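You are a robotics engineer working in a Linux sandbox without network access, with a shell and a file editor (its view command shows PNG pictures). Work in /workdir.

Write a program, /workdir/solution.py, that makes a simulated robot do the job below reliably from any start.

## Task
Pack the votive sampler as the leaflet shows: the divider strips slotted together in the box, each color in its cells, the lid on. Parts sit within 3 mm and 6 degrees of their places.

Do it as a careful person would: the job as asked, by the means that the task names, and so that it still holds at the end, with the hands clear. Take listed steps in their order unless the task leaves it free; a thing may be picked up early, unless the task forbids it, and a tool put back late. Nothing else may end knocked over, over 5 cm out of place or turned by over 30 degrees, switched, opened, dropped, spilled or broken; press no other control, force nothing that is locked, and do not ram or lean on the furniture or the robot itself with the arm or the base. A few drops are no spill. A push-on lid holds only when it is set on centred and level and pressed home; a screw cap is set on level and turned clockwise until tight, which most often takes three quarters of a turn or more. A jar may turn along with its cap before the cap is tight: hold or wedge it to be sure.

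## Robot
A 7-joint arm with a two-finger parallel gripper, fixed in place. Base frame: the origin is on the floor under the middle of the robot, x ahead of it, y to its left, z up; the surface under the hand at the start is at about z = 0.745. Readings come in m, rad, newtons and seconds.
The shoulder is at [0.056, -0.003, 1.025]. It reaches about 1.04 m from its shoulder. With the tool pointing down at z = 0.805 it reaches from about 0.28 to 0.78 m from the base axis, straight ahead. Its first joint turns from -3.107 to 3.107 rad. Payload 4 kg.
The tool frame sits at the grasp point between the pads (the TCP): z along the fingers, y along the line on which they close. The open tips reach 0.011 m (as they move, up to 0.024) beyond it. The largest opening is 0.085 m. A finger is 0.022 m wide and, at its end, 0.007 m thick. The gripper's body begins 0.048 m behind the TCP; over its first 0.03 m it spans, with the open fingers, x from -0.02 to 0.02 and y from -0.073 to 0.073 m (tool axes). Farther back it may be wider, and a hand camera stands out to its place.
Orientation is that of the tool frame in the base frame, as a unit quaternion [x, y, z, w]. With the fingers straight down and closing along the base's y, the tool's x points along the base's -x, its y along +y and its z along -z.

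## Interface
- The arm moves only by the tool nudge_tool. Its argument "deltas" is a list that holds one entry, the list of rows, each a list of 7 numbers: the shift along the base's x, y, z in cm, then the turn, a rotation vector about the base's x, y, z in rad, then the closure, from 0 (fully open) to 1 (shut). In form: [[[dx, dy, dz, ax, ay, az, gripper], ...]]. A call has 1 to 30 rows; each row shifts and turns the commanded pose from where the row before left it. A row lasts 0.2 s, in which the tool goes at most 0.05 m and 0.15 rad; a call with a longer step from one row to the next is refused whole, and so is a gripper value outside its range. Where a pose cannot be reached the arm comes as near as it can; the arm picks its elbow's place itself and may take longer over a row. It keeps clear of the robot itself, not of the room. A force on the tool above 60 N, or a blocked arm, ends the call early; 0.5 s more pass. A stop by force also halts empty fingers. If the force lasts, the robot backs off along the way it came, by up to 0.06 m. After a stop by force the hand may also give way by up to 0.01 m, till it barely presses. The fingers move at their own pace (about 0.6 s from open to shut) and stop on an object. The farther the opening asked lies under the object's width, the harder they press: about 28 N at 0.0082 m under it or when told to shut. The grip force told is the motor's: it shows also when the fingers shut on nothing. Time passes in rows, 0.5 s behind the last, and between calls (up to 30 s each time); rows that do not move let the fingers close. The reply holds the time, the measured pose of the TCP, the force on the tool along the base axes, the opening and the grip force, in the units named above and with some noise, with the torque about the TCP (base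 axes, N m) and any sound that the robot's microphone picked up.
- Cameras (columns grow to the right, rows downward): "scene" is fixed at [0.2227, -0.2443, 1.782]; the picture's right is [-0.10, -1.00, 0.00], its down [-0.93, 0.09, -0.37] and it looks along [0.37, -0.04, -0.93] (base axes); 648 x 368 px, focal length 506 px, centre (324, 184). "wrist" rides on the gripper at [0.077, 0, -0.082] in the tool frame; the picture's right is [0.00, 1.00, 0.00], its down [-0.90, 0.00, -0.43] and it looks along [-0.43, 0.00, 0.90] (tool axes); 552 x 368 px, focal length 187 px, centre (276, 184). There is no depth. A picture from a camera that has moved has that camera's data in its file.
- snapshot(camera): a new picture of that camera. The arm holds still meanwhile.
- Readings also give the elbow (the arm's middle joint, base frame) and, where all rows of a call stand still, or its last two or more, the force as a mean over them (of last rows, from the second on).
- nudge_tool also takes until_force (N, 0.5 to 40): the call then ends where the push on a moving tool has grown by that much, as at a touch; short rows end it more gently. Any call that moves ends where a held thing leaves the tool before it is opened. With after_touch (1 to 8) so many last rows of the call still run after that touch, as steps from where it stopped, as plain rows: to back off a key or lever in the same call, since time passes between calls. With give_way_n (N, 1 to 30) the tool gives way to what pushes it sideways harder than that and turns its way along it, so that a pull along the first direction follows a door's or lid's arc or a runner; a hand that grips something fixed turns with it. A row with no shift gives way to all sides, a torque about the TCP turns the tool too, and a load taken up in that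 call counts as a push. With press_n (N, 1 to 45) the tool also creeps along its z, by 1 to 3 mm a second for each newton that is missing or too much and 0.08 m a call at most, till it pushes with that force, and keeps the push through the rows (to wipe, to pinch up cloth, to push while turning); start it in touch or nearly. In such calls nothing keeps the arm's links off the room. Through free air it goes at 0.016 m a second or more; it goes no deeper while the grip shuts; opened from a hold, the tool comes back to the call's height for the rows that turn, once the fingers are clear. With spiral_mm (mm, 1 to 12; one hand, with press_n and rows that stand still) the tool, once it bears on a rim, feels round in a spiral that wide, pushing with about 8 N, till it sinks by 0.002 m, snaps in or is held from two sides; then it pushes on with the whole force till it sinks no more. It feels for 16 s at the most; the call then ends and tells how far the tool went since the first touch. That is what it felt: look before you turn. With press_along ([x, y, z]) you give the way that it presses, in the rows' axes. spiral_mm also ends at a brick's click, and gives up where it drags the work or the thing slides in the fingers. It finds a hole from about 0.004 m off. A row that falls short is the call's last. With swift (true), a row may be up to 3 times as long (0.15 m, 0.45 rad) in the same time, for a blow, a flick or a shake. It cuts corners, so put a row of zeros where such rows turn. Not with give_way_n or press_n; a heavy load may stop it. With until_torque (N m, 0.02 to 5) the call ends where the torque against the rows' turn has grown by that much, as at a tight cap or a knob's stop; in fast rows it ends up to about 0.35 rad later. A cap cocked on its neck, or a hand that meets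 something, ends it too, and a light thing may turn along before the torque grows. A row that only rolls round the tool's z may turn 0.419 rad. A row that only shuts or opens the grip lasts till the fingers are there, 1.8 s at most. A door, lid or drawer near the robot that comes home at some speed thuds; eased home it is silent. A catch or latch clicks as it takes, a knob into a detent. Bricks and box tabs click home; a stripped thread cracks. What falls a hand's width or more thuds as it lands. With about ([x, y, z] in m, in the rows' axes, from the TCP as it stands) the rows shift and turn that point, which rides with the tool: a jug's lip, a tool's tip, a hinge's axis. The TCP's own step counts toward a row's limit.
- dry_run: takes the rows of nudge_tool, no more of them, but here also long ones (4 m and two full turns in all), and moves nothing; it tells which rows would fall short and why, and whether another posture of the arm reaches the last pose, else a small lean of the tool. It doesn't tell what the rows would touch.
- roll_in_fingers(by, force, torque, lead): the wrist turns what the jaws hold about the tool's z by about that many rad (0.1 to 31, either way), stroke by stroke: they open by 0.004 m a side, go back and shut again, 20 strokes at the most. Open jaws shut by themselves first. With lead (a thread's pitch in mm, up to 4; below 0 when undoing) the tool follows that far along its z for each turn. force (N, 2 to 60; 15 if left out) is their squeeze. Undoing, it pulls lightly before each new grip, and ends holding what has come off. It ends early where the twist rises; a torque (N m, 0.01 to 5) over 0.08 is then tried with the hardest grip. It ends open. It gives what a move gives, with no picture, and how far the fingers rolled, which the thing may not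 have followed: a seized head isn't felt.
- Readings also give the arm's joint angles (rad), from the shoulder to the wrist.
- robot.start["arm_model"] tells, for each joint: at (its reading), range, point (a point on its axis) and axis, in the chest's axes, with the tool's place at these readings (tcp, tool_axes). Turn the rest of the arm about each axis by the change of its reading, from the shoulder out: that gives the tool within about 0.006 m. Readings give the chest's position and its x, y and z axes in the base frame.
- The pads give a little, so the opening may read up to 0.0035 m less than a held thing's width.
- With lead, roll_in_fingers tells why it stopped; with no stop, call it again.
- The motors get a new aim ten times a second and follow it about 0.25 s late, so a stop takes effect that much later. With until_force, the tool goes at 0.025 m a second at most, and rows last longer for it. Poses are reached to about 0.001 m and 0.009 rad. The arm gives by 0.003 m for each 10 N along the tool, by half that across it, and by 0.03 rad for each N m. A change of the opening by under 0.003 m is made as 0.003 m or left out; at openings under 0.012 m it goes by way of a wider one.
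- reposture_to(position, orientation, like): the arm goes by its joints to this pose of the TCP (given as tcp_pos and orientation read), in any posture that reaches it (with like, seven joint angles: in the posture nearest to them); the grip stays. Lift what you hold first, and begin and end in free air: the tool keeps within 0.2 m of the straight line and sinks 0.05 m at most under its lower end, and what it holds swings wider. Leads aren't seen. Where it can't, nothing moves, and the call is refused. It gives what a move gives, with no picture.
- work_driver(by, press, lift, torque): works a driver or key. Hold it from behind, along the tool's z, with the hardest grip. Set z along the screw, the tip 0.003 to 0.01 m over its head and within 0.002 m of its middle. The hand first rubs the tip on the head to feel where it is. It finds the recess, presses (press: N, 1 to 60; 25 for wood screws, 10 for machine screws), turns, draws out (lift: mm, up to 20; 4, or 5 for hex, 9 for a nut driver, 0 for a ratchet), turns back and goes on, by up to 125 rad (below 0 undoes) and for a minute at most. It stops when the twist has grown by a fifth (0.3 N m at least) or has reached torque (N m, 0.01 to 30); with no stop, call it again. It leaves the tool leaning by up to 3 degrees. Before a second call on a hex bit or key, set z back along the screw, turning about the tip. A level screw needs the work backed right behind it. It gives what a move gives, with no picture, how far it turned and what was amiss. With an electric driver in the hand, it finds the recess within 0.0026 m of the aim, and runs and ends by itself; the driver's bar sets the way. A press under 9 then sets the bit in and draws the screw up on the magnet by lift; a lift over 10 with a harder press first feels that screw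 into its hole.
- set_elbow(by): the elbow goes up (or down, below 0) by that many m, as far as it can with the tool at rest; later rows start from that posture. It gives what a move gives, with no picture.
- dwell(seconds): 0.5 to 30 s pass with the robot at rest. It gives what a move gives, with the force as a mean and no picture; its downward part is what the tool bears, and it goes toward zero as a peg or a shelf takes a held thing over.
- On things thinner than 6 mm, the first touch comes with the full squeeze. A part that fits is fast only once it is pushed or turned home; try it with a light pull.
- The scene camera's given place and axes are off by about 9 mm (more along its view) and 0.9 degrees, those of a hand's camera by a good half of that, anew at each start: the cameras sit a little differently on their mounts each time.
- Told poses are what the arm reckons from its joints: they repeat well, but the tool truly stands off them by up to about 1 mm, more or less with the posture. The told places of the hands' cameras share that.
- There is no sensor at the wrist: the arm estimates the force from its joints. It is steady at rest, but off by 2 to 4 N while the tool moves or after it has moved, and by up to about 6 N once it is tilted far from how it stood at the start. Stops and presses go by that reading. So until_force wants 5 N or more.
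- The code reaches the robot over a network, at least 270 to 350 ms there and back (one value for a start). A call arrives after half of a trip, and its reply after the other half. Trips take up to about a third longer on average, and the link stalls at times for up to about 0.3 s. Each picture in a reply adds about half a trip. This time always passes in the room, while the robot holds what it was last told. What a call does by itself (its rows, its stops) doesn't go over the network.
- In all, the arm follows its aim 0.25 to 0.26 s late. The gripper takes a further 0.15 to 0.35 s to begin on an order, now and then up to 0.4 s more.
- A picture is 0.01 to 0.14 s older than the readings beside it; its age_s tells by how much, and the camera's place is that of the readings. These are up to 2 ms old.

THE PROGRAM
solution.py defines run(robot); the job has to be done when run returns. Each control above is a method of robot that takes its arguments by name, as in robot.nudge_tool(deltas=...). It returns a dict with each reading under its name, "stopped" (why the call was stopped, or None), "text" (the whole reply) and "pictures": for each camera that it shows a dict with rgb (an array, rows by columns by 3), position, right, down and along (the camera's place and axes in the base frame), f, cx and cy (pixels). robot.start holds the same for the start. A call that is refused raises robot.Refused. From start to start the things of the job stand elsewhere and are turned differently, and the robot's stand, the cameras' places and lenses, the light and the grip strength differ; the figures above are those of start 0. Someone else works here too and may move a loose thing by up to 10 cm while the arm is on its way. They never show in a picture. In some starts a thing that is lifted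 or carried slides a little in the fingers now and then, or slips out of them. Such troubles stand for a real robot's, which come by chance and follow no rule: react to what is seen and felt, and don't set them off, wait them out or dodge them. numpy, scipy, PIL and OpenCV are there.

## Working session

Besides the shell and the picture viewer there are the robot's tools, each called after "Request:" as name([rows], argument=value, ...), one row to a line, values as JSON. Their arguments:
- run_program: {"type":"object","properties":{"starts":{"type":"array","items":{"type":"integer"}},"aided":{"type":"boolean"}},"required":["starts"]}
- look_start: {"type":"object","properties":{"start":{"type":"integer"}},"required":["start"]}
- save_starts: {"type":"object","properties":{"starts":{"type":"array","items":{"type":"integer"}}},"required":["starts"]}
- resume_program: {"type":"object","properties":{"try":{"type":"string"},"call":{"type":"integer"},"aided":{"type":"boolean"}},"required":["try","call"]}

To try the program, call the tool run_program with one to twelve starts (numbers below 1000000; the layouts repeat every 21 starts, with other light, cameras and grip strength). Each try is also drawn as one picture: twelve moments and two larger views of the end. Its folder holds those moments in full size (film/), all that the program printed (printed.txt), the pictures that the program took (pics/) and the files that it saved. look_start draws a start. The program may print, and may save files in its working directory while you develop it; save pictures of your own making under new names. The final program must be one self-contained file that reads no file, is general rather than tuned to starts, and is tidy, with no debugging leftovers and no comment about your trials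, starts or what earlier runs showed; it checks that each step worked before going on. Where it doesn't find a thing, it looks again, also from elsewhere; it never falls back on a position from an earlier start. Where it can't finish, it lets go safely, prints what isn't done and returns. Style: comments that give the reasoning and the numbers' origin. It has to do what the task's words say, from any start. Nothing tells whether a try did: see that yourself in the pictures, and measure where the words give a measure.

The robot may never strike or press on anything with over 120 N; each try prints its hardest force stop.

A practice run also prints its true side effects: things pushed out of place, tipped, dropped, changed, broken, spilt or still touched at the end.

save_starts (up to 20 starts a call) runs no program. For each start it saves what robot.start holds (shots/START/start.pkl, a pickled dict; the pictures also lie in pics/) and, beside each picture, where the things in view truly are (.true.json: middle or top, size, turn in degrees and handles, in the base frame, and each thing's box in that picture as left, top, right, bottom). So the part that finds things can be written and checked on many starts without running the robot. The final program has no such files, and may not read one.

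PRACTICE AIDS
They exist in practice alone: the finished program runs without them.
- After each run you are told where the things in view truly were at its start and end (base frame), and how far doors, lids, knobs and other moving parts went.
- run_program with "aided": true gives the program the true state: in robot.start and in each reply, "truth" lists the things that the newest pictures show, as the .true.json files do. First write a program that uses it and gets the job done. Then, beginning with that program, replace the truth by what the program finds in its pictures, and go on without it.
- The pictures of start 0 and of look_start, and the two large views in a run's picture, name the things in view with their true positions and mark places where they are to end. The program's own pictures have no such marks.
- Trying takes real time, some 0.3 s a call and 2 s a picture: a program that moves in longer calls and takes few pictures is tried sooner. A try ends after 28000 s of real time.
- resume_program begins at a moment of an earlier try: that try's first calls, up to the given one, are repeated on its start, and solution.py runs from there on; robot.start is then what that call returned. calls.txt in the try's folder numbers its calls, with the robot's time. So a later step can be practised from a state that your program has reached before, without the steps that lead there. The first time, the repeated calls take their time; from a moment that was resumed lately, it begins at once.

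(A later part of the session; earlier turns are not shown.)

```bash
cd /workdir && cat src/d_box* src/e_strip*
```

```text
# --------------------------------------------------------------------- box

SIDES = [(turn("z", 90 * k)[:, 0], turn("z", 90 * k)[:, 1]) for k in range(4)]    # (outward, along)


def spot_box(view, near, within):
    """A rough pose of the box within a distance of a point, with a score: a pale square frame
    ringed by dark mat. In plain view it scores 0.7 or more, and other things up to 0.55."""
    step = 2 * MM
    grid = floor_grid(near, within + 0.12, step)
    pale = view.from_above(view.mask("cream", "white") - view.mask("mat"), grid, RIM_Z)
    offsets = floor_grid(np.zeros(2), 0.12, step)
    best = (-1.0, None)
    for yaw in range(-45, 45, 3):
        beyond = np.abs(offsets @ turn("z", yaw)[:2, :2]).max(-1) - BOX_OUT
        # The ring keeps off the rim, which blur widens by up to 3 mm.
        rim, ring = (beyond > -5 * MM) & (beyond < 0), (beyond > 3 * MM) & (beyond < 10 * MM)
        score = cv2.filter2D(pale, -1, rim / rim.sum() - ring / ring.sum(), borderType=cv2.BORDER_CONSTANT) / 2
        score[np.linalg.norm(grid - near[:2], axis=2) > within] = 0
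        at = np.unravel_index(score.argmax(), score.shape)
        if score[at] > best[0]:
            best = (score[at], pose([*grid[at], RIM_Z], turn("z", yaw)))
    return best


def first_sight(view):
    """spot_box() before the calibration. The camera's seat is least certain along
    its view, which changes the box's size in the picture: leave it where that fits best."""
    finds = []
    for offset in range(-30, 31, 10):
        view.camera.mount = pose([0, 0, offset * MM])
        finds.append((*spot_box(view, view.eye, 0.3), view.camera.mount))
    score, box, view.camera.mount = max(finds, key=lambda find: find[0])
    return score, box


def rim_marks(view, box, reach):
    """The outline of the box's rim against the mat, which has far less red."""
    eye = apply(inv(box), view.eye)
    for out, along in SIDES:
        slope = (BOX_TOP - eye @ out) / eye[2]
        if slope > 0.02:            # else the wall is seen from outside
            # Seen steeply, the chamfer's foot makes the outline, else the flat's edge.
            steep = slope * RIM_BEVEL < BOX_OUT - BOX_TOP
            edge = BOX_OUT * out - RIM_BEVEL * UP if steep else BOX_TOP * out
            points, normal = straight_edge(view, box, edge - 68 * MM * along, edge + 68 * MM * along, out, 35)
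            yield Marks(view, box, points, normal, view.rgb[..., 0] / 80, reach, ("white", *LEAFLET[0]) * (reach < 8))


def box_marks(view, box, reach):
    """The rim's outline, and its inner edge against the shade in the box, which shows from any side."""
    yield from rim_marks(view, box, reach)
    for out, along in SIDES:
        edge = straight_edge(view, box, BOX_IN * out - 68 * MM * along, BOX_IN * out + 68 * MM * along, -out, 35)
        yield Marks(view, box, *edge, view.rgb[..., 0] / 60, reach, LEAFLET[0])


def calibrate(views, box):
    """Fit the box's pose and the camera's seat to views from several sides; None if they do not fit."""
    camera = views[0].camera

    def unpack(v):
        return box @ twist(v), camera.mount @ twist(v[7:])

    def errors(v):
        moved, mount = unpack(v)
        return np.concatenate([m.errors(moved, mount) for m in marks]) + v[6]

    for reach in (16, 10, 5, 3, 2, 2):
        marks = [m for view in views for m in (rim_marks if reach > 5 else box_marks)(view, box, reach)]
        if sum(len(m.points) for m in marks) < 50 * len(views):
            return None
        v = solve(errors, np.zeros(13), [0.02, 0.02, 0.01, 0, 0, 0.1, 0.2] + [0.005] * 3 + [0.01] * 3, 0.15 * reach)
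        share = np.mean(np.abs(errors(v)) < 0.7)
        box, camera.mount = unpack(v)
    return box if share > 0.7 else None


# ------------------------------------------------------------------ strips

# A strip's frame lies in the middle of its upper edge, with x along it.
STRIP_MIDDLE, STRIP_HALVES = -STRIP_HIGH / 2 * UP, np.array([STRIP_HALF, STRIP_THICK / 2, STRIP_HIGH / 2])
STRIP = STRIP_MIDDLE + CORNERS * STRIP_HALVES
STRIP_FACE = STRIP_MIDDLE + np.array(list(product(np.linspace(-71, 71, 37), [0], np.linspace(-11.5, 11.5, 5)))) * MM
STRIP_TOP = FLOOR + STRIP_HIGH
SEATS = ([("brown", pose([x, 0, STRIP_TOP], turn("z", 90))) for x in (PITCH / 2, -PITCH / 2)]
         + [("white", pose([0, y, STRIP_TOP])) for y in (PITCH / 2, -PITCH / 2)])
# The corners are bevelled. The hand's camera, over the +x end, sees the full length
# there, and at the other end the shorter upper edge.
STRIP_ENDS = {1: 72.7 * MM, -1: 71 * MM}


def strip_marks(view, strip, reach):
    """A strip's outline against the mat."""
    yield Marks(view, strip, *silhouette(view, strip, STRIP), 1 - view.mask("mat"), reach)


def divider_marks(colour, view, strip, reach):
    """The far side of a strip's upper edge, against the floor of the box, which is less red or less bright."""
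    away = -np.sign(apply(inv(strip), view.eye)[1]) * np.array([0, 1, 0])
    ends = [STRIP_THICK / 2 * away + [x, 0, 0] for x in (-60 * MM, 60 * MM)]
    mask = view.mask("brown") if colour == "brown" else view.rgb[..., 2] / 60
    yield Marks(view, strip, *straight_edge(view, strip, *ends, away, 40), mask, reach, by_hue=colour == "brown")


def strip_colour(view, strip):
    line = view.project(apply(strip, np.linspace([-60 * MM, 0, 0], [60 * MM, 0, 0], 40)))
    red, _, blue = np.median(sample(view.rgb, line[view.sees(line)]), axis=0)
    return "brown" if red > 1.2 * blue else "white"


def find_strips(view, box):
    """The strips that stand on the mat, as (colour, pose).

    A strip's upper edge is a line of its length with mat beyond both of its
    ends and along the side that faces away from the camera."""
    step, z = 2 * MM, box[2, 3] + BOARD + STRIP_HIGH
    grid = floor_grid(box[:2, 3], 0.36, step)
    mat, other = (view.from_above(image, grid, z) for image in (view.mask("mat"), view.clear - view.mask("mat")))
    offsets = floor_grid(np.zeros(2), STRIP_HALF + 12 * MM, step)
    best, yaws = np.zeros_like(mat), np.zeros_like(mat)

    def mean(image, along, across):
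        local = offsets @ axes
        region = (local[..., 0] > along[0]) & (local[..., 0] < along[1]) & (np.abs(local[..., 1] - across) < 1.6 * MM)
        return cv2.filter2D(image, -1, np.float32(region / region.sum()), borderType=cv2.BORDER_CONSTANT)

    length, beyond = np.array([-1, 1]) * STRIP_HALF, STRIP_HALF + np.array([4, 11]) * MM
    for yaw in bearing(box[:3, 0]) + np.arange(-90, 90, 3):
        axes = turn("z", yaw)[:2, :2]
        far_side = np.where((grid - view.eye[:2]) @ axes[:, 1] > 0, mean(mat, length, 6 * MM), mean(mat, length, -6 * MM))
        score = mean(other, length, 0) * far_side * mean(mat, beyond, 0) * mean(mat, -beyond[::-1], 0)
        yaws[score > best] = yaw
        best = np.maximum(best, score)
    best[np.abs((grid - box[:2, 3]) @ box[:2, :2]).max(-1) < BOX_OUT + 15 * MM] = 0
    found = []
    while best.max() > 0.45:
        at = np.unravel_index(best.argmax(), best.shape)
        rough = pose([*grid[at], z], turn("z", yaws[at]))
        strip, share = fit([view], rough, strip_marks, LEVEL, (4, 2, 2))
        if share > 0.55:
            found.append((strip_colour(view, strip), strip))
        local = np.abs((grid - grid[at]) @ rough[:2, :2])
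        best[(local[..., 0] < STRIP_HALF) & (local[..., 1] < 20 * MM)] = 0
    return found


def strip_end(view, strip, side, reach):
    """How far along its x the strip's end on `side` (+1 or -1) lies off the
    model's, seen from within the strip's plane; None if there is no such end."""
    step = 0.25 * MM
    along = STRIP_ENDS[side] + np.arange(-reach - 3 * MM, reach + 3 * MM, step)
    across = np.arange(-22, 23) * step
    points = np.stack(np.meshgrid(side * along, across, [0.0], indexing="ij"), -1)[:, :, 0]
    image = cv2.blur(sample(view.rgb, view.project(apply(strip, points))), (5, 5))
    # The colour must change on the strip's line, and a ridge must end there; an edge
    # of the background runs across the flanks as well. The fingers' play is 1.5 mm.
    line, flanks = image[:, 16:29], (image[:, 3:16], image[:, 29:42])
    ridge = np.minimum(*(np.linalg.norm(line - flank, axis=2) for flank in flanks))
    change = np.linalg.norm(line[16:] - line[:-16], axis=2)
    score = np.minimum(change, ridge[:-16] - ridge[16:])
    row, column = np.unravel_index(score.argmax(), score.shape)
    if score[row, column] < 12:
        return None
    slope = np.linalg.norm(line[10:-6, column] - line[6:-10, column], axis=1) * (np.abs(np.arange(len(score)) - row) <= 7)
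    weight = np.clip(slope - 0.7 * slope.max(), 0, None)
    return side * (weight @ along[8:-8] / weight.sum() - STRIP_ENDS[side])



def strip_mask(view, colour):
    """In the box, a white strip takes on the tint of the floor."""
    return view.mask("brown") if colour == "brown" else view.mask("white", "cream")


def strip_evidence(view, colour, solids):
    """An image: 1 where a strip's colour shows though the known solids have another there,
    below 0 where it does not show and could not be hidden either, else 0."""
    shows = strip_mask(view, colour)
    rays = view.rays(np.dstack(np.indices(shows.shape)[::-1]))
    depth, expected = np.full(shows.shape, np.inf), np.full(shows.shape, "ground")
    for name, T, half in solids:
        faces = (np.multiply.outer([-1, 1], half) - apply(inv(T), view.eye))[:, None, None] / (rays @ T[:3, :3])
        enters, leaves = faces.min(0).max(-1), faces.max(0).min(-1)
        nearer = (0 < enters) & (enters < np.minimum(leaves, depth))
        depth[nearer], expected[nearer] = enters[nearer], name
    # The table and the box's floor are pale as well; only the walls and the white strips hide much.
    known, cover = (cv2.dilate(np.uint8(np.isin(expected, names)), np.ones((3, 3), np.uint8))
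                    for names in (["brown"] if colour == "brown" else ["white", "ground"], ["white"]))
    return cv2.GaussianBlur(np.float32(shows * (1 - known) - (view.clear - shows) * (1 - cover)), (0, 0), 1.2)


def search_strip(views, evidence, near):
    """The pose in which a strip covers the most evidence: random tries, narrowed round the best."""
    rng = np.random.default_rng(0)
    spread = np.array([90 * MM, 90 * MM, 35 * MM, 90, 25, 90])      # of its middle, and of its yaw, pitch and roll
    tries = np.r_[near, 0, 0, 0] + rng.uniform(-1, 1, (30000, 6)) * spread
    for share in 0.15 * 0.8 ** np.arange(15):
        R = turn("ZYX", tries[:, 3:])
        points = tries[:, None, :3] + (STRIP_FACE - STRIP_MIDDLE) @ R.transpose(0, 2, 1)
        score = 0
        for view, image in zip(views, evidence):
            width = np.abs(np.einsum("ni,nij->nj", unit(view.eye - tries[:, :3]), R)) @ [0, STRIP_HIGH, STRIP_THICK]
            # At first, a try that covers the strip only in part has to count for something.
            values = sample(image, view.project(points))
            score = score + width * np.maximum(values, (1 - 5 * share) * values).mean(1)
        best = tries[np.argsort(-score)[:40]]
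        tries = np.vstack([best, np.repeat(best, 50, 0) + share * spread * rng.normal(size=(2000, 6))])
    return pose(best[0, :3], turn("ZYX", best[0, 3:])) @ pose(-STRIP_MIDDLE)


def slot_contrast(views, colour, strip):
    """How plainly the two slots show where they should: in a brown strip's upper half, a white one's lower."""
    depths = np.linspace(2, 12, 6) + (14 if colour == "white" else 0)
    points = np.array(list(product(np.arange(-7, 8), (-25, 25), depths))).reshape(15, -1, 3) @ [[1, 0, 0], [1, 0, 0], [0, 0, -1]]
    light = sum(np.log(sample(view.rgb[..., 0], view.project(apply(strip, points * MM))) + 4).mean(1) for view in views)
    return ((light[:-10] + light[10:]) / 2 - light[5:-5]).max() / len(views)


def find_fallen(views, colour, solids, near):
    """The pose of a strip that lies or stands in any way near a point; None if there is none."""
    def marks(view, T, reach):
        yield Marks(view, T, *silhouette(view, T, STRIP), strip_mask(view, colour), reach)

    rough = search_strip(views, [strip_evidence(view, colour, solids) for view in views], near)
    strip, share = fit(views, rough, marks, (5 * MM, 5 * MM, 5 * MM, 0.2, 0.05, 0.05), (4, 3, 2, 2), rough[:3, :3])
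    turned = strip @ pose(2 * STRIP_MIDDLE, turn("x", 180))
    # A strip that has toppled has hardly gone on to stand on its head.
    return max(strip, turned, key=lambda T: slot_contrast(views, colour, T) + 0.03 * T[2, 2]) if share > 0.4 else None
```

```bash
cd /workdir && cat src/f_votive* src/g_lid* src/h_site* src/i_scene*
```

```text
# ----------------------------------------------------------------- votives

# A votive's frame lies in the middle of its wax, with z toward the wick. Its foot has a 2 mm bevel.
HALF_HIGH = VOTIVE_HIGH / 2
RING = np.array([turn("z", angle)[:, 0] for angle in range(0, 360, 10)])
VOTIVE = np.vstack([radius * RING + z * UP for radius, z in
                    ((R_FOOT - 2 * MM, -HALF_HIGH), (R_FOOT, 2 * MM - HALF_HIGH), (R_TOP, HALF_HIGH))])
R_MIDDLE = (R_FOOT + R_TOP) / 2


class Votive:
    def __init__(self, colour, T, in_cell=False):
        self.colour, self.pose, self.in_cell = colour, T, in_cell

    @property
    def middle(self):
        return self.pose[:3, 3]

    @property
    def lying(self):
        return bool(45 < lean(self.pose[:3, 2]) < 135)

    def marks(self, view, T, reach):
        """Its outline; in a cell, the neighbours may hide all but the top."""
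        points, normal = silhouette(view, T, VOTIVE)
        shows = points @ T[2, :3] > (HALF_HIGH - 4 * MM if self.in_cell else -1)
        yield Marks(view, T, points[shows], normal[shows], view.mask(self.colour), reach)

    def outline(self, view):
        return view.outline(apply(self.pose, VOTIVE))

    def in_sight(self, view):
        """The share of it that is neither behind the gripper nor outside the picture."""
        return view.sees(view.project(apply(self.pose, VOTIVE))).mean()

    def is_gone(self, view):
        """Whether the view shows its place without it."""
        inside = self.outline(view) * view.clear
        return self.in_sight(view) > 0.7 and (inside * view.mask(self.colour)).sum() < 0.25 * inside.sum()

    def distance_field(self):
        wax = cylinder(self.pose, R_TOP, -HALF_HIGH, HALF_HIGH)
        wick = cylinder(self.pose, MM, 0, HALF_HIGH + WICK)
        return lambda points: np.minimum(wax(points), wick(points))

    def wick_contrast(self, view):
        """How strongly a speck stands out of the wax on the end that faces the camera."""
        end = np.sign(apply(inv(self.pose), view.eye)[2]) * UP
        near = np.array([(HALF_HIGH + h) * end + r * RING for h in np.arange(0, WICK, MM) for r in np.arange(0, 3 * MM, MM / 2)])
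        wax = np.float32(cv2.medianBlur(np.uint8(view.rgb.clip(0, 255)), 7))
        specks = np.linalg.norm(view.rgb - wax, axis=2) / (np.linalg.norm(wax, axis=2) + 100)
        return sample(specks, view.project(apply(self.pose, near))).max()


def fit_votive(views, colour, middle, rests):
    """The votive that explains the views best, and how well. `middle` is a point on the
    first view's ray to it; `rests` lists how it may rest there: (height, lying, in a cell)."""
    view, closely = views[0], len(views) > 1
    size = view.f * R_MIDDLE / np.linalg.norm(middle - view.eye)        # its radius in pixels
    reaches = (0.6 * size, 0.3 * size + 1, 3, 2)
    best, options = (None, -1.0), []
    for z, lying, in_cell in rests:
        start = view.on_level(view.project(middle), z + (R_MIDDLE if lying else HALF_HIGH))
        # Lying, it leans by its taper.
        for angles in [(yaw, 88.6) for yaw in range(0, 360, 45)] if lying else [(0, 0), (0, 180)][:1 + closely]:
            votive = Votive(colour, pose(start, turn("ZY", angles)), in_cell)
            votive.pose, share = fit(views, votive.pose, votive.marks, (*LEVEL[:5], 0.5 * lying), reaches)
            # Two views also tell whether it is propped up on something; slight leans are only noise.
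            if closely:
                tip = 0 if in_cell else 0.2
                propped, better = fit(views, votive.pose, votive.marks, (*LOOSE[:3], tip, tip, 0.5 * lying), reaches)
                if better > share + 0.1:
                    votive.pose, share = propped, better - 0.05
            # Standing is the likelier, where both would fit.
            options.append((votive, share - 0.05 * votive.lying))
        best = max(options, key=lambda option: option[1])
        if best[1] > 0.88:
            break
    if not closely or best[0] is None:
        return best
    # Which end is which? A wick's contrast is 0.085 or more; that of the camera's grain stays under 0.04.
    wick = max(best[0].wick_contrast(view) for view in views[best[0].lying:]) - 0.06
    alike = [(votive, share) for votive, share in options if abs(votive.pose[:3, 2] @ best[0].pose[:3, 2]) > 0.9]
    return max(alike, key=lambda option: option[1] + 4 * wick * (apply(inv(option[0].pose), views[-1].eye)[2] > 0))


def find_votives(view, rests_at, known=()):
    """The votives in a view besides the known ones: blobs of their colours and width."""
    found = []
    for colour in LEAFLET[0]:
        mask = cv2.medianBlur(np.uint8(view.mask(colour)), 3)
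        for votive in known:
            mask[cv2.dilate(votive.outline(view), np.ones((5, 5), np.uint8)) * (votive.colour == colour) > 0] = 0
        for _ in range(8):
            depth = cv2.distanceTransform(mask, cv2.DIST_L2, 5)
            if depth.max() < 4:
                break
            # The middle of the ridge that runs through the deepest pixel.
            _, ridges = cv2.connectedComponents(np.uint8(depth > 0.8 * depth.max()))
            uv = np.argwhere(ridges == ridges.flat[depth.argmax()]).mean(0)[::-1]
            middle = view.on_level(uv, RIM_Z + BOARD + HALF_HIGH)
            radius = depth.max() / view.f * apply(inv(view.pose), middle)[2]
            cv2.circle(mask, uv.round().astype(int), int(1.3 * depth.max()) + 1, 0, -1)
            if radius > 0.5 * R_MIDDLE and np.linalg.norm(middle - view.eye) < 0.55:
                votive, share = fit_votive([view], colour, middle, rests_at(middle))
                if share > 0.5 and all(np.linalg.norm(votive.middle - v.middle) > 1.5 * R_FOOT for v in (*known, *found)):
                    found.append(votive)
                    mask[cv2.dilate(votive.outline(view), np.ones((3, 3), np.uint8)) > 0] = 0
    return found


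# --------------------------------------------------------------------- lid

# The lid's frame lies in the middle of its top, under the knob.
LID = np.array([(x, y, z) for x in (-LID_HALF, LID_HALF) for y in (-LID_HALF, LID_HALF) for z in (0, -LID_HIGH)])
SKIRT = np.array([LID_HALF * (out + s * along) - LID_HIGH * UP for out, along in SIDES for s in np.linspace(-1, 1, 12)])


def lid_marks(view, lid, reach):
    """The lid's outline, and the edges of its window and of its ribbon cross, which looks brown in the shade."""
    yield Marks(view, lid, *silhouette(view, lid, LID), view.mask("lid", "ribbon"), reach)
    for out, along in SIDES:
        for side in (along, -along):
            edge = straight_edge(view, lid, RIBBON_HALF * side + 25 * MM * out, RIBBON_HALF * side + 76 * MM * out, side, 12)
            yield Marks(view, lid, *edge, view.mask("ribbon", "brown"), reach)
            edge = straight_edge(view, lid, WINDOW_HALF * out + 12 * MM * side, WINDOW_HALF * out + 62 * MM * side, -out, 12)
            yield Marks(view, lid, *edge, view.mask("lid"), min(reach, 6))


def find_lid(view, site):
    """The lid's pose, from its ribbon cross; None if the view does not show it."""
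    step = 3 * MM
    grid = floor_grid(view.eye, 0.39, step)
    offsets = floor_grid(np.zeros(2), 0.09, step)
    # It stands on the mat or the table, unless it has been dropped on the box.
    for z in site.board_z + LID_HIGH + np.array([0, 25, 50]) * MM:
        ribbon = view.from_above(view.mask("ribbon"), grid, z)
        best = (0.0, None)
        for yaw in range(-45, 45, 5):
            local = np.sort(np.abs(offsets @ turn("z", yaw)[:2, :2]), -1)
            arms = (local[..., 1] > 20 * MM) & (local[..., 1] < LID_HALF)
            cross, beside = arms & (local[..., 0] < RIBBON_HALF), arms & (local[..., 0] > 2 * RIBBON_HALF)
            score = cv2.filter2D(ribbon, -1, cross / cross.sum() - beside / beside.sum(), borderType=cv2.BORDER_CONSTANT)
            at = np.unravel_index(score.argmax(), score.shape)
            if score[at] > best[0]:
                best = (score[at], pose([*grid[at], z], turn("z", yaw)))
        if best[0] > 0.25 and site.holds(best[1][:3, 3]):
            lid, share = fit([view], best[1], lid_marks, LOOSE, (14, 10, 6, 3, 2, 2))
            if share > 0.65:
                return lid
    return None

# ------------------------------------------------------------ the workplace

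def cuboid(T, half):
    """The distance field of a cuboid, negative inside."""
    to_local = inv(T)

    def distance(points):
        q = np.abs(apply(to_local, points)) - half
        return np.linalg.norm(np.maximum(q, 0), axis=-1) + np.minimum(q.max(-1), 0)
    return distance


def cylinder(T, radius, low, high):
    """The distance field of a cylinder on the z axis of T."""
    to_local = inv(T)

    def distance(points):
        local = apply(to_local, points)
        q = np.stack([np.hypot(local[..., 0], local[..., 1]) - radius,
                      np.maximum(low - local[..., 2], local[..., 2] - high)], -1)
        return np.linalg.norm(np.maximum(q, 0), axis=-1) + np.minimum(q.max(-1), 0)
    return distance


class Site:
    """What stays put: the table, the packing board with its mat, and the leaflet,
    cartons and walls behind and beside it."""

    def __init__(self, views, box):
        self.board_z, self.table_z = box[2, 3] + BOARD, box[2, 3] + TABLE
        # The board is the rectangle round the mat, seen in whichever views show it.
        grid = floor_grid(box[:2, 3], 0.55, 2 * MM)
        mat = np.uint8(sum(view.from_above(view.mask("mat"), grid, self.board_z) for view in views) > 0.9)
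        mat = cv2.morphologyEx(mat, cv2.MORPH_OPEN, np.ones((7, 7), np.uint8))
        _, parts, stats, _ = cv2.connectedComponentsWithStats(cv2.dilate(mat, np.ones((9, 9), np.uint8)))
        local = (grid[(parts == 1 + stats[1:, 4].argmax()) & (mat > 0)] - box[:2, 3]) @ box[:2, :2]
        low, high = np.percentile(local, [0.2, 99.8], axis=0)
        self.half = (high - low) / 2
        self.frame = box @ pose([*(low + high) / 2, BOARD])
        back = self.half[0]
        # The leaflet, 0.42 m wide, stands 13 mm behind the board and leans back by 30 degrees.
        leaflet = self.frame @ pose([back + 13 * MM, 0, TABLE - BOARD], turn("y", 30))
        self.board = ("mat", self.frame @ pose([0, 0, (TABLE - BOARD) / 2]), np.array([*self.half, (BOARD - TABLE) / 2]))
        self.fixed = [
            cuboid(self.frame @ pose([0, 0, -0.5 + TABLE - BOARD]), [2, 2, 0.5]),
            cuboid(self.frame @ pose([0, 0, -0.1]), [*self.half, 0.1]),
            cuboid(leaflet @ pose([0.1, 0, 0]), [0.1, 0.22, 0.32]),
            # The cartons begin 0.11 m behind the board, the walls 0.14 m beside it.
            cuboid(self.frame @ pose([back + 0.61, 0, 0]), [0.5, 2, 2]),
            *(cuboid(self.frame @ pose([0, side * (self.half[1] + 0.64), 0]), [2, 0.5, 2]) for side in (1, -1))]

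    def inset(self, point):
        """How far inside the board's outline a point lies."""
        return (self.half - np.abs(apply(inv(self.frame), point)[:2])).min()

    def ground(self, point):
        return self.board_z if self.inset(point) > 0 else self.table_z

    def holds(self, point):
        """Whether a thing may lie there: in front of the leaflet, the cartons and the walls."""
        return self.inset(point) > -0.3 and min(distance(point) for distance in self.fixed[2:]) > 10 * MM


class Scene:
    """Where everything is believed to be."""

    def __init__(self, views, box):
        self.site, self.box = Site(views, box), box
        self.strips = []            # (colour, pose) of those outside the box
        self.rack = []              # the blocks in which they stood, as solids: (colour, pose, half sizes)
        self.seated = 0             # how many strips are in the box
        self.votives = []           # those not packed yet
        self.packed = {}            # by cell, which is (row from the back, column from the left)
        self.lid = None

    def in_box(self, point, margin=0.0):
        return np.abs(apply(inv(self.box), point)[:2]).max() < BOX_OUT + margin

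    def cell_pose(self, cell):
        return self.box @ pose([(1 - cell[0]) * PITCH, (1 - cell[1]) * PITCH, FLOOR + HALF_HIGH])

    def rests_at(self, point):
        """How a votive may rest near a point: (height, lying, in a cell)."""
        rim, rests = self.box[2, 3], []
        if self.in_box(point, 10 * MM):
            top = rim + FLOOR + STRIP_HIGH
            rests += [(rim + FLOOR, False, True), (top, False, False), (top, True, False)]
        if self.site.holds(point) and not self.in_box(point):
            rests += [(self.site.ground(point), lying, False) for lying in (False, True)]
        return rests

    def notice(self, view):
        """Bring the loose votives up to date with a view."""
        self.votives = [votive for votive in self.votives if not votive.is_gone(view)]
        for new in find_votives(view, self.rests_at, list(self.packed.values())):
            others = [old for old in self.votives if np.linalg.norm(old.middle - new.middle) > 30 * MM]
            well_seen = new.in_sight(view) > 0.9 and np.linalg.norm(new.middle - view.eye) < 0.38
            if well_seen or len(others) == len(self.votives):
                self.votives = others + [new]

    def box_solids(self):
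        """The box's walls, the guides on two of them, and the strips that are seated."""
        solids = [("white", pose(BOX_TOP * out + BOARD / 2 * UP, turn("z", bearing(out))), np.array([1.5, 76.5, 17]) * MM)
                  for out, _ in SIDES]
        solids += [("brown", pose(np.array([x, y, -17]) * MM), np.array([5, 2.5, 13]) * MM) for x in (-25, 25) for y in (-71, 71)]
        solids += [(colour, seat @ pose(STRIP_MIDDLE), STRIP_HALVES) for colour, seat in SEATS[:self.seated]]
        return [(colour, self.box @ T, half) for colour, T, half in solids]

    def known_solids(self):
        floor = ("ground", self.box @ pose([0, 0, (FLOOR + BOARD) / 2]), np.array([LID_HALF, LID_HALF, (FLOOR - BOARD) / 2]))
        return [self.site.board, floor, *self.box_solids(), *self.rack_solids()]

    def rack_solids(self, without=None):
        return self.rack + [(colour, T @ pose(STRIP_MIDDLE), STRIP_HALVES) for colour, T in self.strips if T is not without]

    def obstacles(self, without=None, hollow=False):
        """Distance fields, those of the table and the board first. Unless `hollow`, the box counts as full."""
        box = [(None, self.box @ pose([0, 0, BOARD / 2]), [LID_HALF, LID_HALF, -BOARD / 2])]
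        solids = self.rack_solids(without) + (self.box_solids() if hollow else box)
        fields = self.site.fixed + [cuboid(T, half) for _, T, half in solids]
        fields += [votive.distance_field() for votive in (*self.votives, *self.packed.values()) if votive is not without]
        if self.lid is not None and self.lid is not without:
            fields += [cuboid(self.lid @ pose([0, 0, -LID_HIGH / 2]), [LID_HALF, LID_HALF, LID_HIGH / 2]),
                       cylinder(self.lid, KNOB_R, 0, KNOB_HIGH)]
        return fields

    def free_spots(self, without, near):
        """Places on the mat where a thing can be put down, the handiest first."""
        obstacles = self.obstacles(without)[2:]
        spots = floor_grid(self.box[:2, 3], 0.36, 0.03).reshape(-1, 2)
        spots = np.column_stack([spots, np.full(len(spots), self.site.board_z)])
        room = np.min([distance(spots + 5 * MM * UP) for distance in obstacles], axis=0)
        # The arm is at its freest about 0.52 m from the shoulder.
        cost = (np.abs(np.linalg.norm((spots - SHOULDER)[:, :2], axis=1) - 0.52) - np.minimum(room, 0.08)
                + 0.3 * np.linalg.norm(spots - near, axis=1))
        return [spots[k] for k in np.argsort(cost) if room[k] > 42 * MM and self.site.inset(spots[k]) > 40 * MM]


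def clearance(T, shape, obstacles):
    """The least distance between a shape of balls at the pose T and the obstacles."""
    points = apply(T, shape[:, :3])
    return min((distance(points) - shape[:, 3]).min() for distance in obstacles)


def awkwardness(T):
    """Degrees by which the hand is turned from straight down with the camera outward."""
    heading, tilt, roll = hand_angles(T)
    return 0.15 * abs(heading - outward(T[:3, 3])) + abs(tilt) + 3 * abs(roll)
```

```bash
cd /workdir && cat src/j_plan*
```

```text
# ---------------------------------------------------------------- planning

RELEASE_PLAY, REACH_PLAYS = 7 * MM, (18 * MM, 10 * MM)      # by how much the fingers are opened wider than a votive
KNOB_GAP = 45 * MM
LID_SEAT = (FLOOR + LID_HIGH) * UP      # the lid comes to rest on a ledge, level with the box's floor
HOVER = 35 * MM * UP
TIGHT = 1.2 * MM                        # the least room for the fingers; the cells leave them 3 mm at best


def grip_pose(tilt, depth, past):
    """The tool's pose in a votive's frame: tilted from its axis, with the fingertips' lowest
    corner `depth` under its top and their middle `past` its axis."""
    R = hand(0, tilt)
    on_axis = HALF_HIGH - depth - past * R[2, 2] + 11 * MM * abs(R[2, 0])
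    return pose(on_axis * UP + (past - tip_reach(2 * R_TOP)) * R[:, 2], R)


# A packed votive stands 17 mm over the rim, where the fingers must stay:
# the shallow grip lets it down the last 3 mm between the opening pads.
INTO_CELL = [grip_pose(tilt, 19 * MM, 6 * MM) for tilt in (0, 7, -7, 14, 21, 28)]
OUT_OF_CELL = [grip_pose(tilt, 14 * MM, 6 * MM) for tilt in (0, 7, -7)]
TO_STAND = [grip_pose(tilt, 30 * MM, 6 * MM) for tilt in (0, 15, -15, 30, 40)]
# A lying votive is raised by a quarter turn of the hand, within its tilts of -43 to 67 degrees. From the
# side, the tips go well past the axis where there is room, lest a short slide take it out of the pads.
TO_RAISE = [grip_pose(tilt, 33 * MM, 11 * MM) for tilt in (60, -35, 65, -30, -42, 52)]
TO_LAY = [grip_pose(side * (90 + tilt), 33 * MM, past * MM)
          for past in (11, 4) for tilt in (0, 15, -15, 30, -30, 40, -40) for side in (1, -1)]
# One that has rolled up against something is taken by its ends, with the tips 4 mm short of the wick, or off its middle.
TO_LAY += [pose([-4 * MM - tip_reach(VOTIVE_HIGH), 0, 0], turn("YZ", [90, angle])) for angle in (90, -90)]
TO_LAY += [grip_pose(tilt, depth * MM, 4 * MM) for depth in (21, 47) for tilt in (90, -90)]


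def width_in(grip):
    """A votive's width between the pads."""
    return VOTIVE_HIGH if abs(grip[2, 1]) > 0.5 else 2 * R_TOP


def spun(T, angles=range(0, 360, 15)):
    """A votive's pose turned about its own axis, counting from where its y lies level."""
    axis = T[:3, 2]
    across = unit(np.cross(UP, axis)) if lean(axis) % 175 > 5 else unit(np.cross(axis, (T[:3, 3] - SHOULDER) * [1, 1, 0]))
    level = pose(T[:3, 3], np.column_stack([np.cross(across, axis), across, axis]))
    return [level @ pose(R=turn("z", angle)) for angle in angles]


def tool_fits(T, gaps, obstacles, margin, most_roll=20):
    """Whether the hand can come down to this pose, with the fingers at these openings."""
    _, tilt, roll = hand_angles(T)
    return (-43 < tilt < 67 and abs(roll) < most_roll and reachable(T) and reachable(shifted(T, HOVER), 0.5)
            and all(clearance(T, hand_shape(gap), obstacles) > margin for gap in gaps))


def find_way(scene, start, goal, shape, without=None):
    """The corners of the lowest way that is clear, so that whatever slips does not fall far; None if there is none."""
    obstacles, middle = scene.obstacles(without), pose(apply(scene.box, [-0.05, 0, 0]), hand(0, 10))
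    best = (0.0, None)
    for z in min(start[2, 3], goal[2, 3]) + np.array([0, 10, 20, 30, 45, 60, 75, 90, 110, 130, 160]) * MM:
        # Far out, the arm may not rise that high.
        rises = ([at_height(T, h) for h in np.linspace(max(z, T[2, 3]), T[2, 3], 6)] for T in (start, goal))
        first, last = (next((T for T in rise if reachable(T, 1)), rise[-1]) for rise in rises)
        for via in ([], [eased(first), eased(last)], [eased(first), at_height(middle, z), eased(last)]):
            way = [first, *via, last]
            steps = [T for A, B in zip(way, way[1:]) for T in spaced(A, B, 12 * MM, 5)]
            if all(reachable(T, 1) for T in steps):
                best = max(best, (min(clearance(T, shape, obstacles) for T in steps), way), key=lambda b: b[0])
            if best[0] > 12 * MM:
                return way
    return best[1]


def load_shape(points):
    """Points of a held thing as balls. It may slide or swing in the fingers, so it is given 18 mm more all round."""
    return np.pad(points, ((0, 0), (0, 1)), constant_values=18 * MM)


class Transfer:
    """A way to take a thing to a goal: the grasp, the opening for it, and the thing's pose in the hand."""

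    def __init__(self, grasp, gap, held, goal):
        self.grasp, self.gap, self.held, self.goal = grasp, gap, held, goal


def find_grasp(T, grip, obstacles):
    """The least awkward way to take a votive at T with a grip, and the opening for it; None if there is no room."""
    grasps = sorted((frame @ grip for frame in spun(T)), key=awkwardness)
    width = width_in(grip)
    return next(((grasp, width + play) for play, margin in zip(REACH_PLAYS, (4 * MM, TIGHT)) for grasp in grasps
                 if tool_fits(grasp, (width + play, width), obstacles, margin)), None)


def fitting_goals(grip, goals, obstacles):
    """The goals at which the hand can let go of that grip. They come in groups, of which the first is liked best."""
    return (goal for group in goals for goal in sorted(group, key=lambda goal: awkwardness(goal @ grip))
            if tool_fits(goal @ grip, (width_in(grip), width_in(grip) + RELEASE_PLAY), obstacles, TIGHT))


def plan_transfer(T, grips, goals, obstacles, wanted=lambda goal: True):
    """The first grip with which the hand fits both at the votive's pose T and at one of the goals."""
    for grip in grips:
        found = find_grasp(T, grip, obstacles)
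        for goal in filter(wanted, fitting_goals(grip, goals, obstacles)) if found else []:
            return Transfer(*found, inv(grip), goal)
    return None


def plan_into_cell(scene, votive, cell):
    """Straight into the cell, with the fingers on a diagonal: that is where the neighbours leave room."""
    goal = shifted(scene.cell_pose(cell), 3.2 * MM * UP)
    choices = [goal @ pose(R=turn("z", corner + off)) for corner in (45, -45, 135, -135) for off in (0, 6, -6)]
    grips = OUT_OF_CELL if votive.in_cell else INTO_CELL
    return plan_transfer(votive.pose, grips, [choices], scene.obstacles(votive))


def plan_aside(scene, votive):
    """Onto a free spot: standing if the hand can turn it that far, else lying so that it then can."""
    obstacles, spots = scene.obstacles(votive), scene.free_spots(votive, votive.middle)
    standing = [spun(pose(spot + HALF_HIGH * UP)) for spot in spots]
    transfer = plan_transfer(votive.pose, OUT_OF_CELL if votive.in_cell else TO_STAND + TO_RAISE, standing, obstacles)
    if transfer:
        return transfer
    grips = [grip for grip in TO_RAISE if next(fitting_goals(grip, standing, obstacles), None) is not None]
    lying = [[T for yaw in range(0, 360, 30) for T in spun(pose(spot + R_MIDDLE * UP, turn("ZY", [yaw, 90])), (0, 180))]
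             for spot in spots[:40]]

    def can_be_raised(goal):
        """Also if it rolls round a little."""
        rolled = (pose(goal[:3, 3], turn("z", off) @ goal[:3, :3]) for off in (-10, 10))
        return all(any(find_grasp(T, grip, obstacles) for grip in grips) for T in rolled)

    return plan_transfer(votive.pose, TO_LAY, lying, obstacles, can_be_raised)


def plan_lid(scene):
    """The least awkward way to take the lid by its knob and set it on the box, by any quarter turn."""
    lid, obstacles = scene.lid, scene.obstacles(scene.lid)
    seats = [scene.box @ pose(LID_SEAT, turn("z", 90 * quarter)) for quarter in range(4)]
    options = []
    for tilt in range(0, 50, 5):
        # The tool's axis meets the knob's 7 mm under its top, and the fingertips' lowest corner stays 2 mm over the lid.
        R = hand(0, tilt)
        past = (KNOB_HIGH - 9 * MM - 11 * MM * R[2, 0]) / -R[2, 2]
        grip = pose((KNOB_HIGH - 7 * MM) * UP + (past - tip_reach(2 * KNOB_R)) * R[:, 2], R)
        for held in (inv(pose(R=turn("z", spin)) @ grip) for spin in range(0, 360, 15)):
            grasp = lid @ inv(held)
            if tool_fits(grasp, [KNOB_GAP], obstacles, 2 * MM):
                options += [Transfer(grasp, KNOB_GAP, held, seat) for seat in seats
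                            if tool_fits(seat @ inv(held), [KNOB_GAP], obstacles, 2 * MM)]
    options.sort(key=lambda t: awkwardness(t.grasp) + awkwardness(t.goal @ inv(t.held)))
    return next((t for t in options if find_way(scene, shifted(t.grasp, HOVER), shifted(t.goal, 2 * HOVER) @ inv(t.held),
                                                load_shape(apply(t.held, SKIRT)), lid)), None)


def plan_strip(strip, obstacles):
    """A grasp near the middle of a standing strip, as deep as there is room for, and the opening for it."""
    # At a tilt of 3 degrees the camera is right over the strip's end, where sliding down does not shift it.
    for (depth, gap), tilt, x in product(((22, 18), (22, 13), (17, 13), (12, 13)), (3, 6, 10, 15, 22), (0, -8, 8)):
        grasp = strip @ pose([x * MM, 0, 0], hand(0, tilt)) @ pose([0, 0, depth * MM - tip_reach(0)])
        # The fingers, 22 mm wide, have to go into the 47 mm between the other two strips.
        if x + depth * np.sin(np.radians(tilt)) < 10 and tool_fits(grasp, [gap * MM], obstacles, 2 * MM):
            return grasp, gap * MM
    return None


# A grip on a fallen strip: the tool's pose in the strip's frame, the fingers' openings from
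# first to last, and the strip's pose in the hand once they have shut.
Grip = namedtuple("Grip", "grasp gaps held")


def face_grips():
    """If the strip leans or lies, the hand may stay more upright than it. The lower pad then takes the strip's
    upper edge along as it shuts, and has to go so far that the other edge comes free of what it lies on."""
    for x, way, tilt, swing in product(range(-56, 57, 14), (0, 180), (0, 15, -15), (0, 20, -20, 40, -40)):
        stroke = (STRIP_HIGH + 4 * MM) * np.tan(np.radians(swing))
        gap = round(2 * abs(stroke) + (12 if swing else 15) * MM, 3)
        tips = pose([x * MM, 0, 0], hand(way, tilt)) @ pose([0, 0, (16 - abs(tilt) / 5) * MM])
        grasp = pose(R=turn("x", swing)) @ pose([0, -stroke, 0]) @ tips @ pose(-tip_reach(gap) * UP)
        yield Grip(grasp, (gap, gap / 2, STRIP_THICK), pose(tip_reach(0) * UP) @ inv(tips))


def edge_grips():
    """On the long edges of a strip that lies flat, with the fingertips level with its underside."""
    for x, way, side, play in product(range(-64, 65, 16), (0, 180), (90, -90), (10 * MM, 5 * MM)):
        frame = pose(STRIP_MIDDLE + [x * MM, 0, 0], turn("x", side) @ hand(way))
        grasp = frame @ pose([0, 0, STRIP_THICK / 2 - tip_reach(STRIP_HIGH)])
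        yield Grip(grasp, (STRIP_HIGH + play, STRIP_HIGH), inv(grasp))


def fitting_grips(strip, grips, obstacles, margins=(5 * MM, 1.5 * MM)):
    """The grips for which there is room, the roomy and handy ones near the middle first."""
    grips = sorted(grips, key=lambda grip: awkwardness(strip @ grip.grasp) + 0.5 * abs(grip.grasp[0, 3]) / MM)
    return (grip for margin in margins for grip in grips
            if tool_fits(strip @ grip.grasp, grip.gaps, obstacles, margin, most_roll=55))


def plan_stand(scene, strip):
    """Take a strip by its faces, to stand it on a free stretch of the mat."""
    obstacles = scene.obstacles(strip)
    goals = [pose(spot + STRIP_HIGH * UP, turn("z", yaw))
             for spot in scene.free_spots(strip, strip[:3, 3]) for yaw in range(0, 360, 45)]
    for grip in fitting_grips(strip, face_grips(), scene.obstacles(strip, hollow=True)):
        for goal in goals:
            if (tool_fits(goal @ inv(grip.held), [15 * MM], obstacles, 2 * MM) and min(map(scene.site.inset, apply(goal, STRIP))) > 15 * MM
                    and clearance(goal, load_shape(STRIP_FACE), obstacles[2:]) > 0):
                return Transfer(strip @ grip.grasp, grip.gaps[0], grip.held, goal)
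    return None


def plan_overhang(scene, strip):
    """Take a flat strip by its edges, to lay it on the lid with an end in the air, where a finger can get under it."""
    lid, obstacles = scene.lid, scene.obstacles(strip)
    # Its middle lies 14 to 26 mm inside the lid's outline; it runs across the arm's line, upper edge toward the robot.
    middles = [apply(lid, inset * out + along * s * 12 * MM + STRIP_THICK / 2 * UP)
               for out, along in SIDES for inset in (54 * MM, 66 * MM) for s in range(-5, 6)]
    goals = [pose(middle, turn("ZX", [outward(middle) + way, -way])) @ pose(-STRIP_MIDDLE)
             for middle in sorted(middles, key=lambda middle: np.linalg.norm(middle - SHOULDER)) for way in (90, -90)]
    scoops = [grip for grip in face_grips() if abs(grip.grasp[0, 3]) > 50 * MM]
    goals = [goal for goal in goals if cylinder(lid, KNOB_R, 0, KNOB_HIGH)(apply(goal, STRIP_FACE)).min() > 10 * MM
             and any(fitting_grips(goal, scoops, obstacles, [5 * MM]))]
    # The fingertips may touch the board.
    for grip in fitting_grips(strip, edge_grips(), scene.obstacles(strip, hollow=True)[2:]):
        # Far out, the hand has to lean, and the strip then touches down with its upper edge.
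        for slant, goal in product((0, 10, 20), goals):
            release = pose(R=turn("x", slant * np.sign(goal[2, 1]))) @ grip.grasp
            if tool_fits(shifted(goal, 6 * MM * UP) @ release, grip.gaps, obstacles, 0, most_roll=25):
                return Transfer(strip @ grip.grasp, grip.gaps[0], inv(release), goal)
    return None


def plan_drag(scene, strip):
    """Where shut fingers can press on a strip, and the shift that then takes it into the most room; None if nowhere."""
    obstacles = scene.obstacles(strip, hollow=True)[2:]
    above = apply(strip, STRIP_FACE) + 10 * MM * UP

    def room(shift):
        return np.min([distance(above + shift) for distance in obstacles], axis=0).clip(None, 15 * MM).mean()

    shift = max((20 * MM * turn("z", bearing(strip[:3, 0]) + angle)[:, 0] for angle in range(0, 360, 45)), key=room)
    for x, depth in product((0, 30, -30), (14, 7, 21, 0)):
        press = pose(apply(strip, [x * MM, 0, -depth * MM]) + tip_reach(0) * UP, hand(wrap(bearing(strip[:3, 0]), 180)))
        if all(tool_fits(shifted(press, STRIP_THICK * UP + share * shift), [0.0], obstacles, MM) for share in (0, 0.5, 1)):
            return press, shift
    return None
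```

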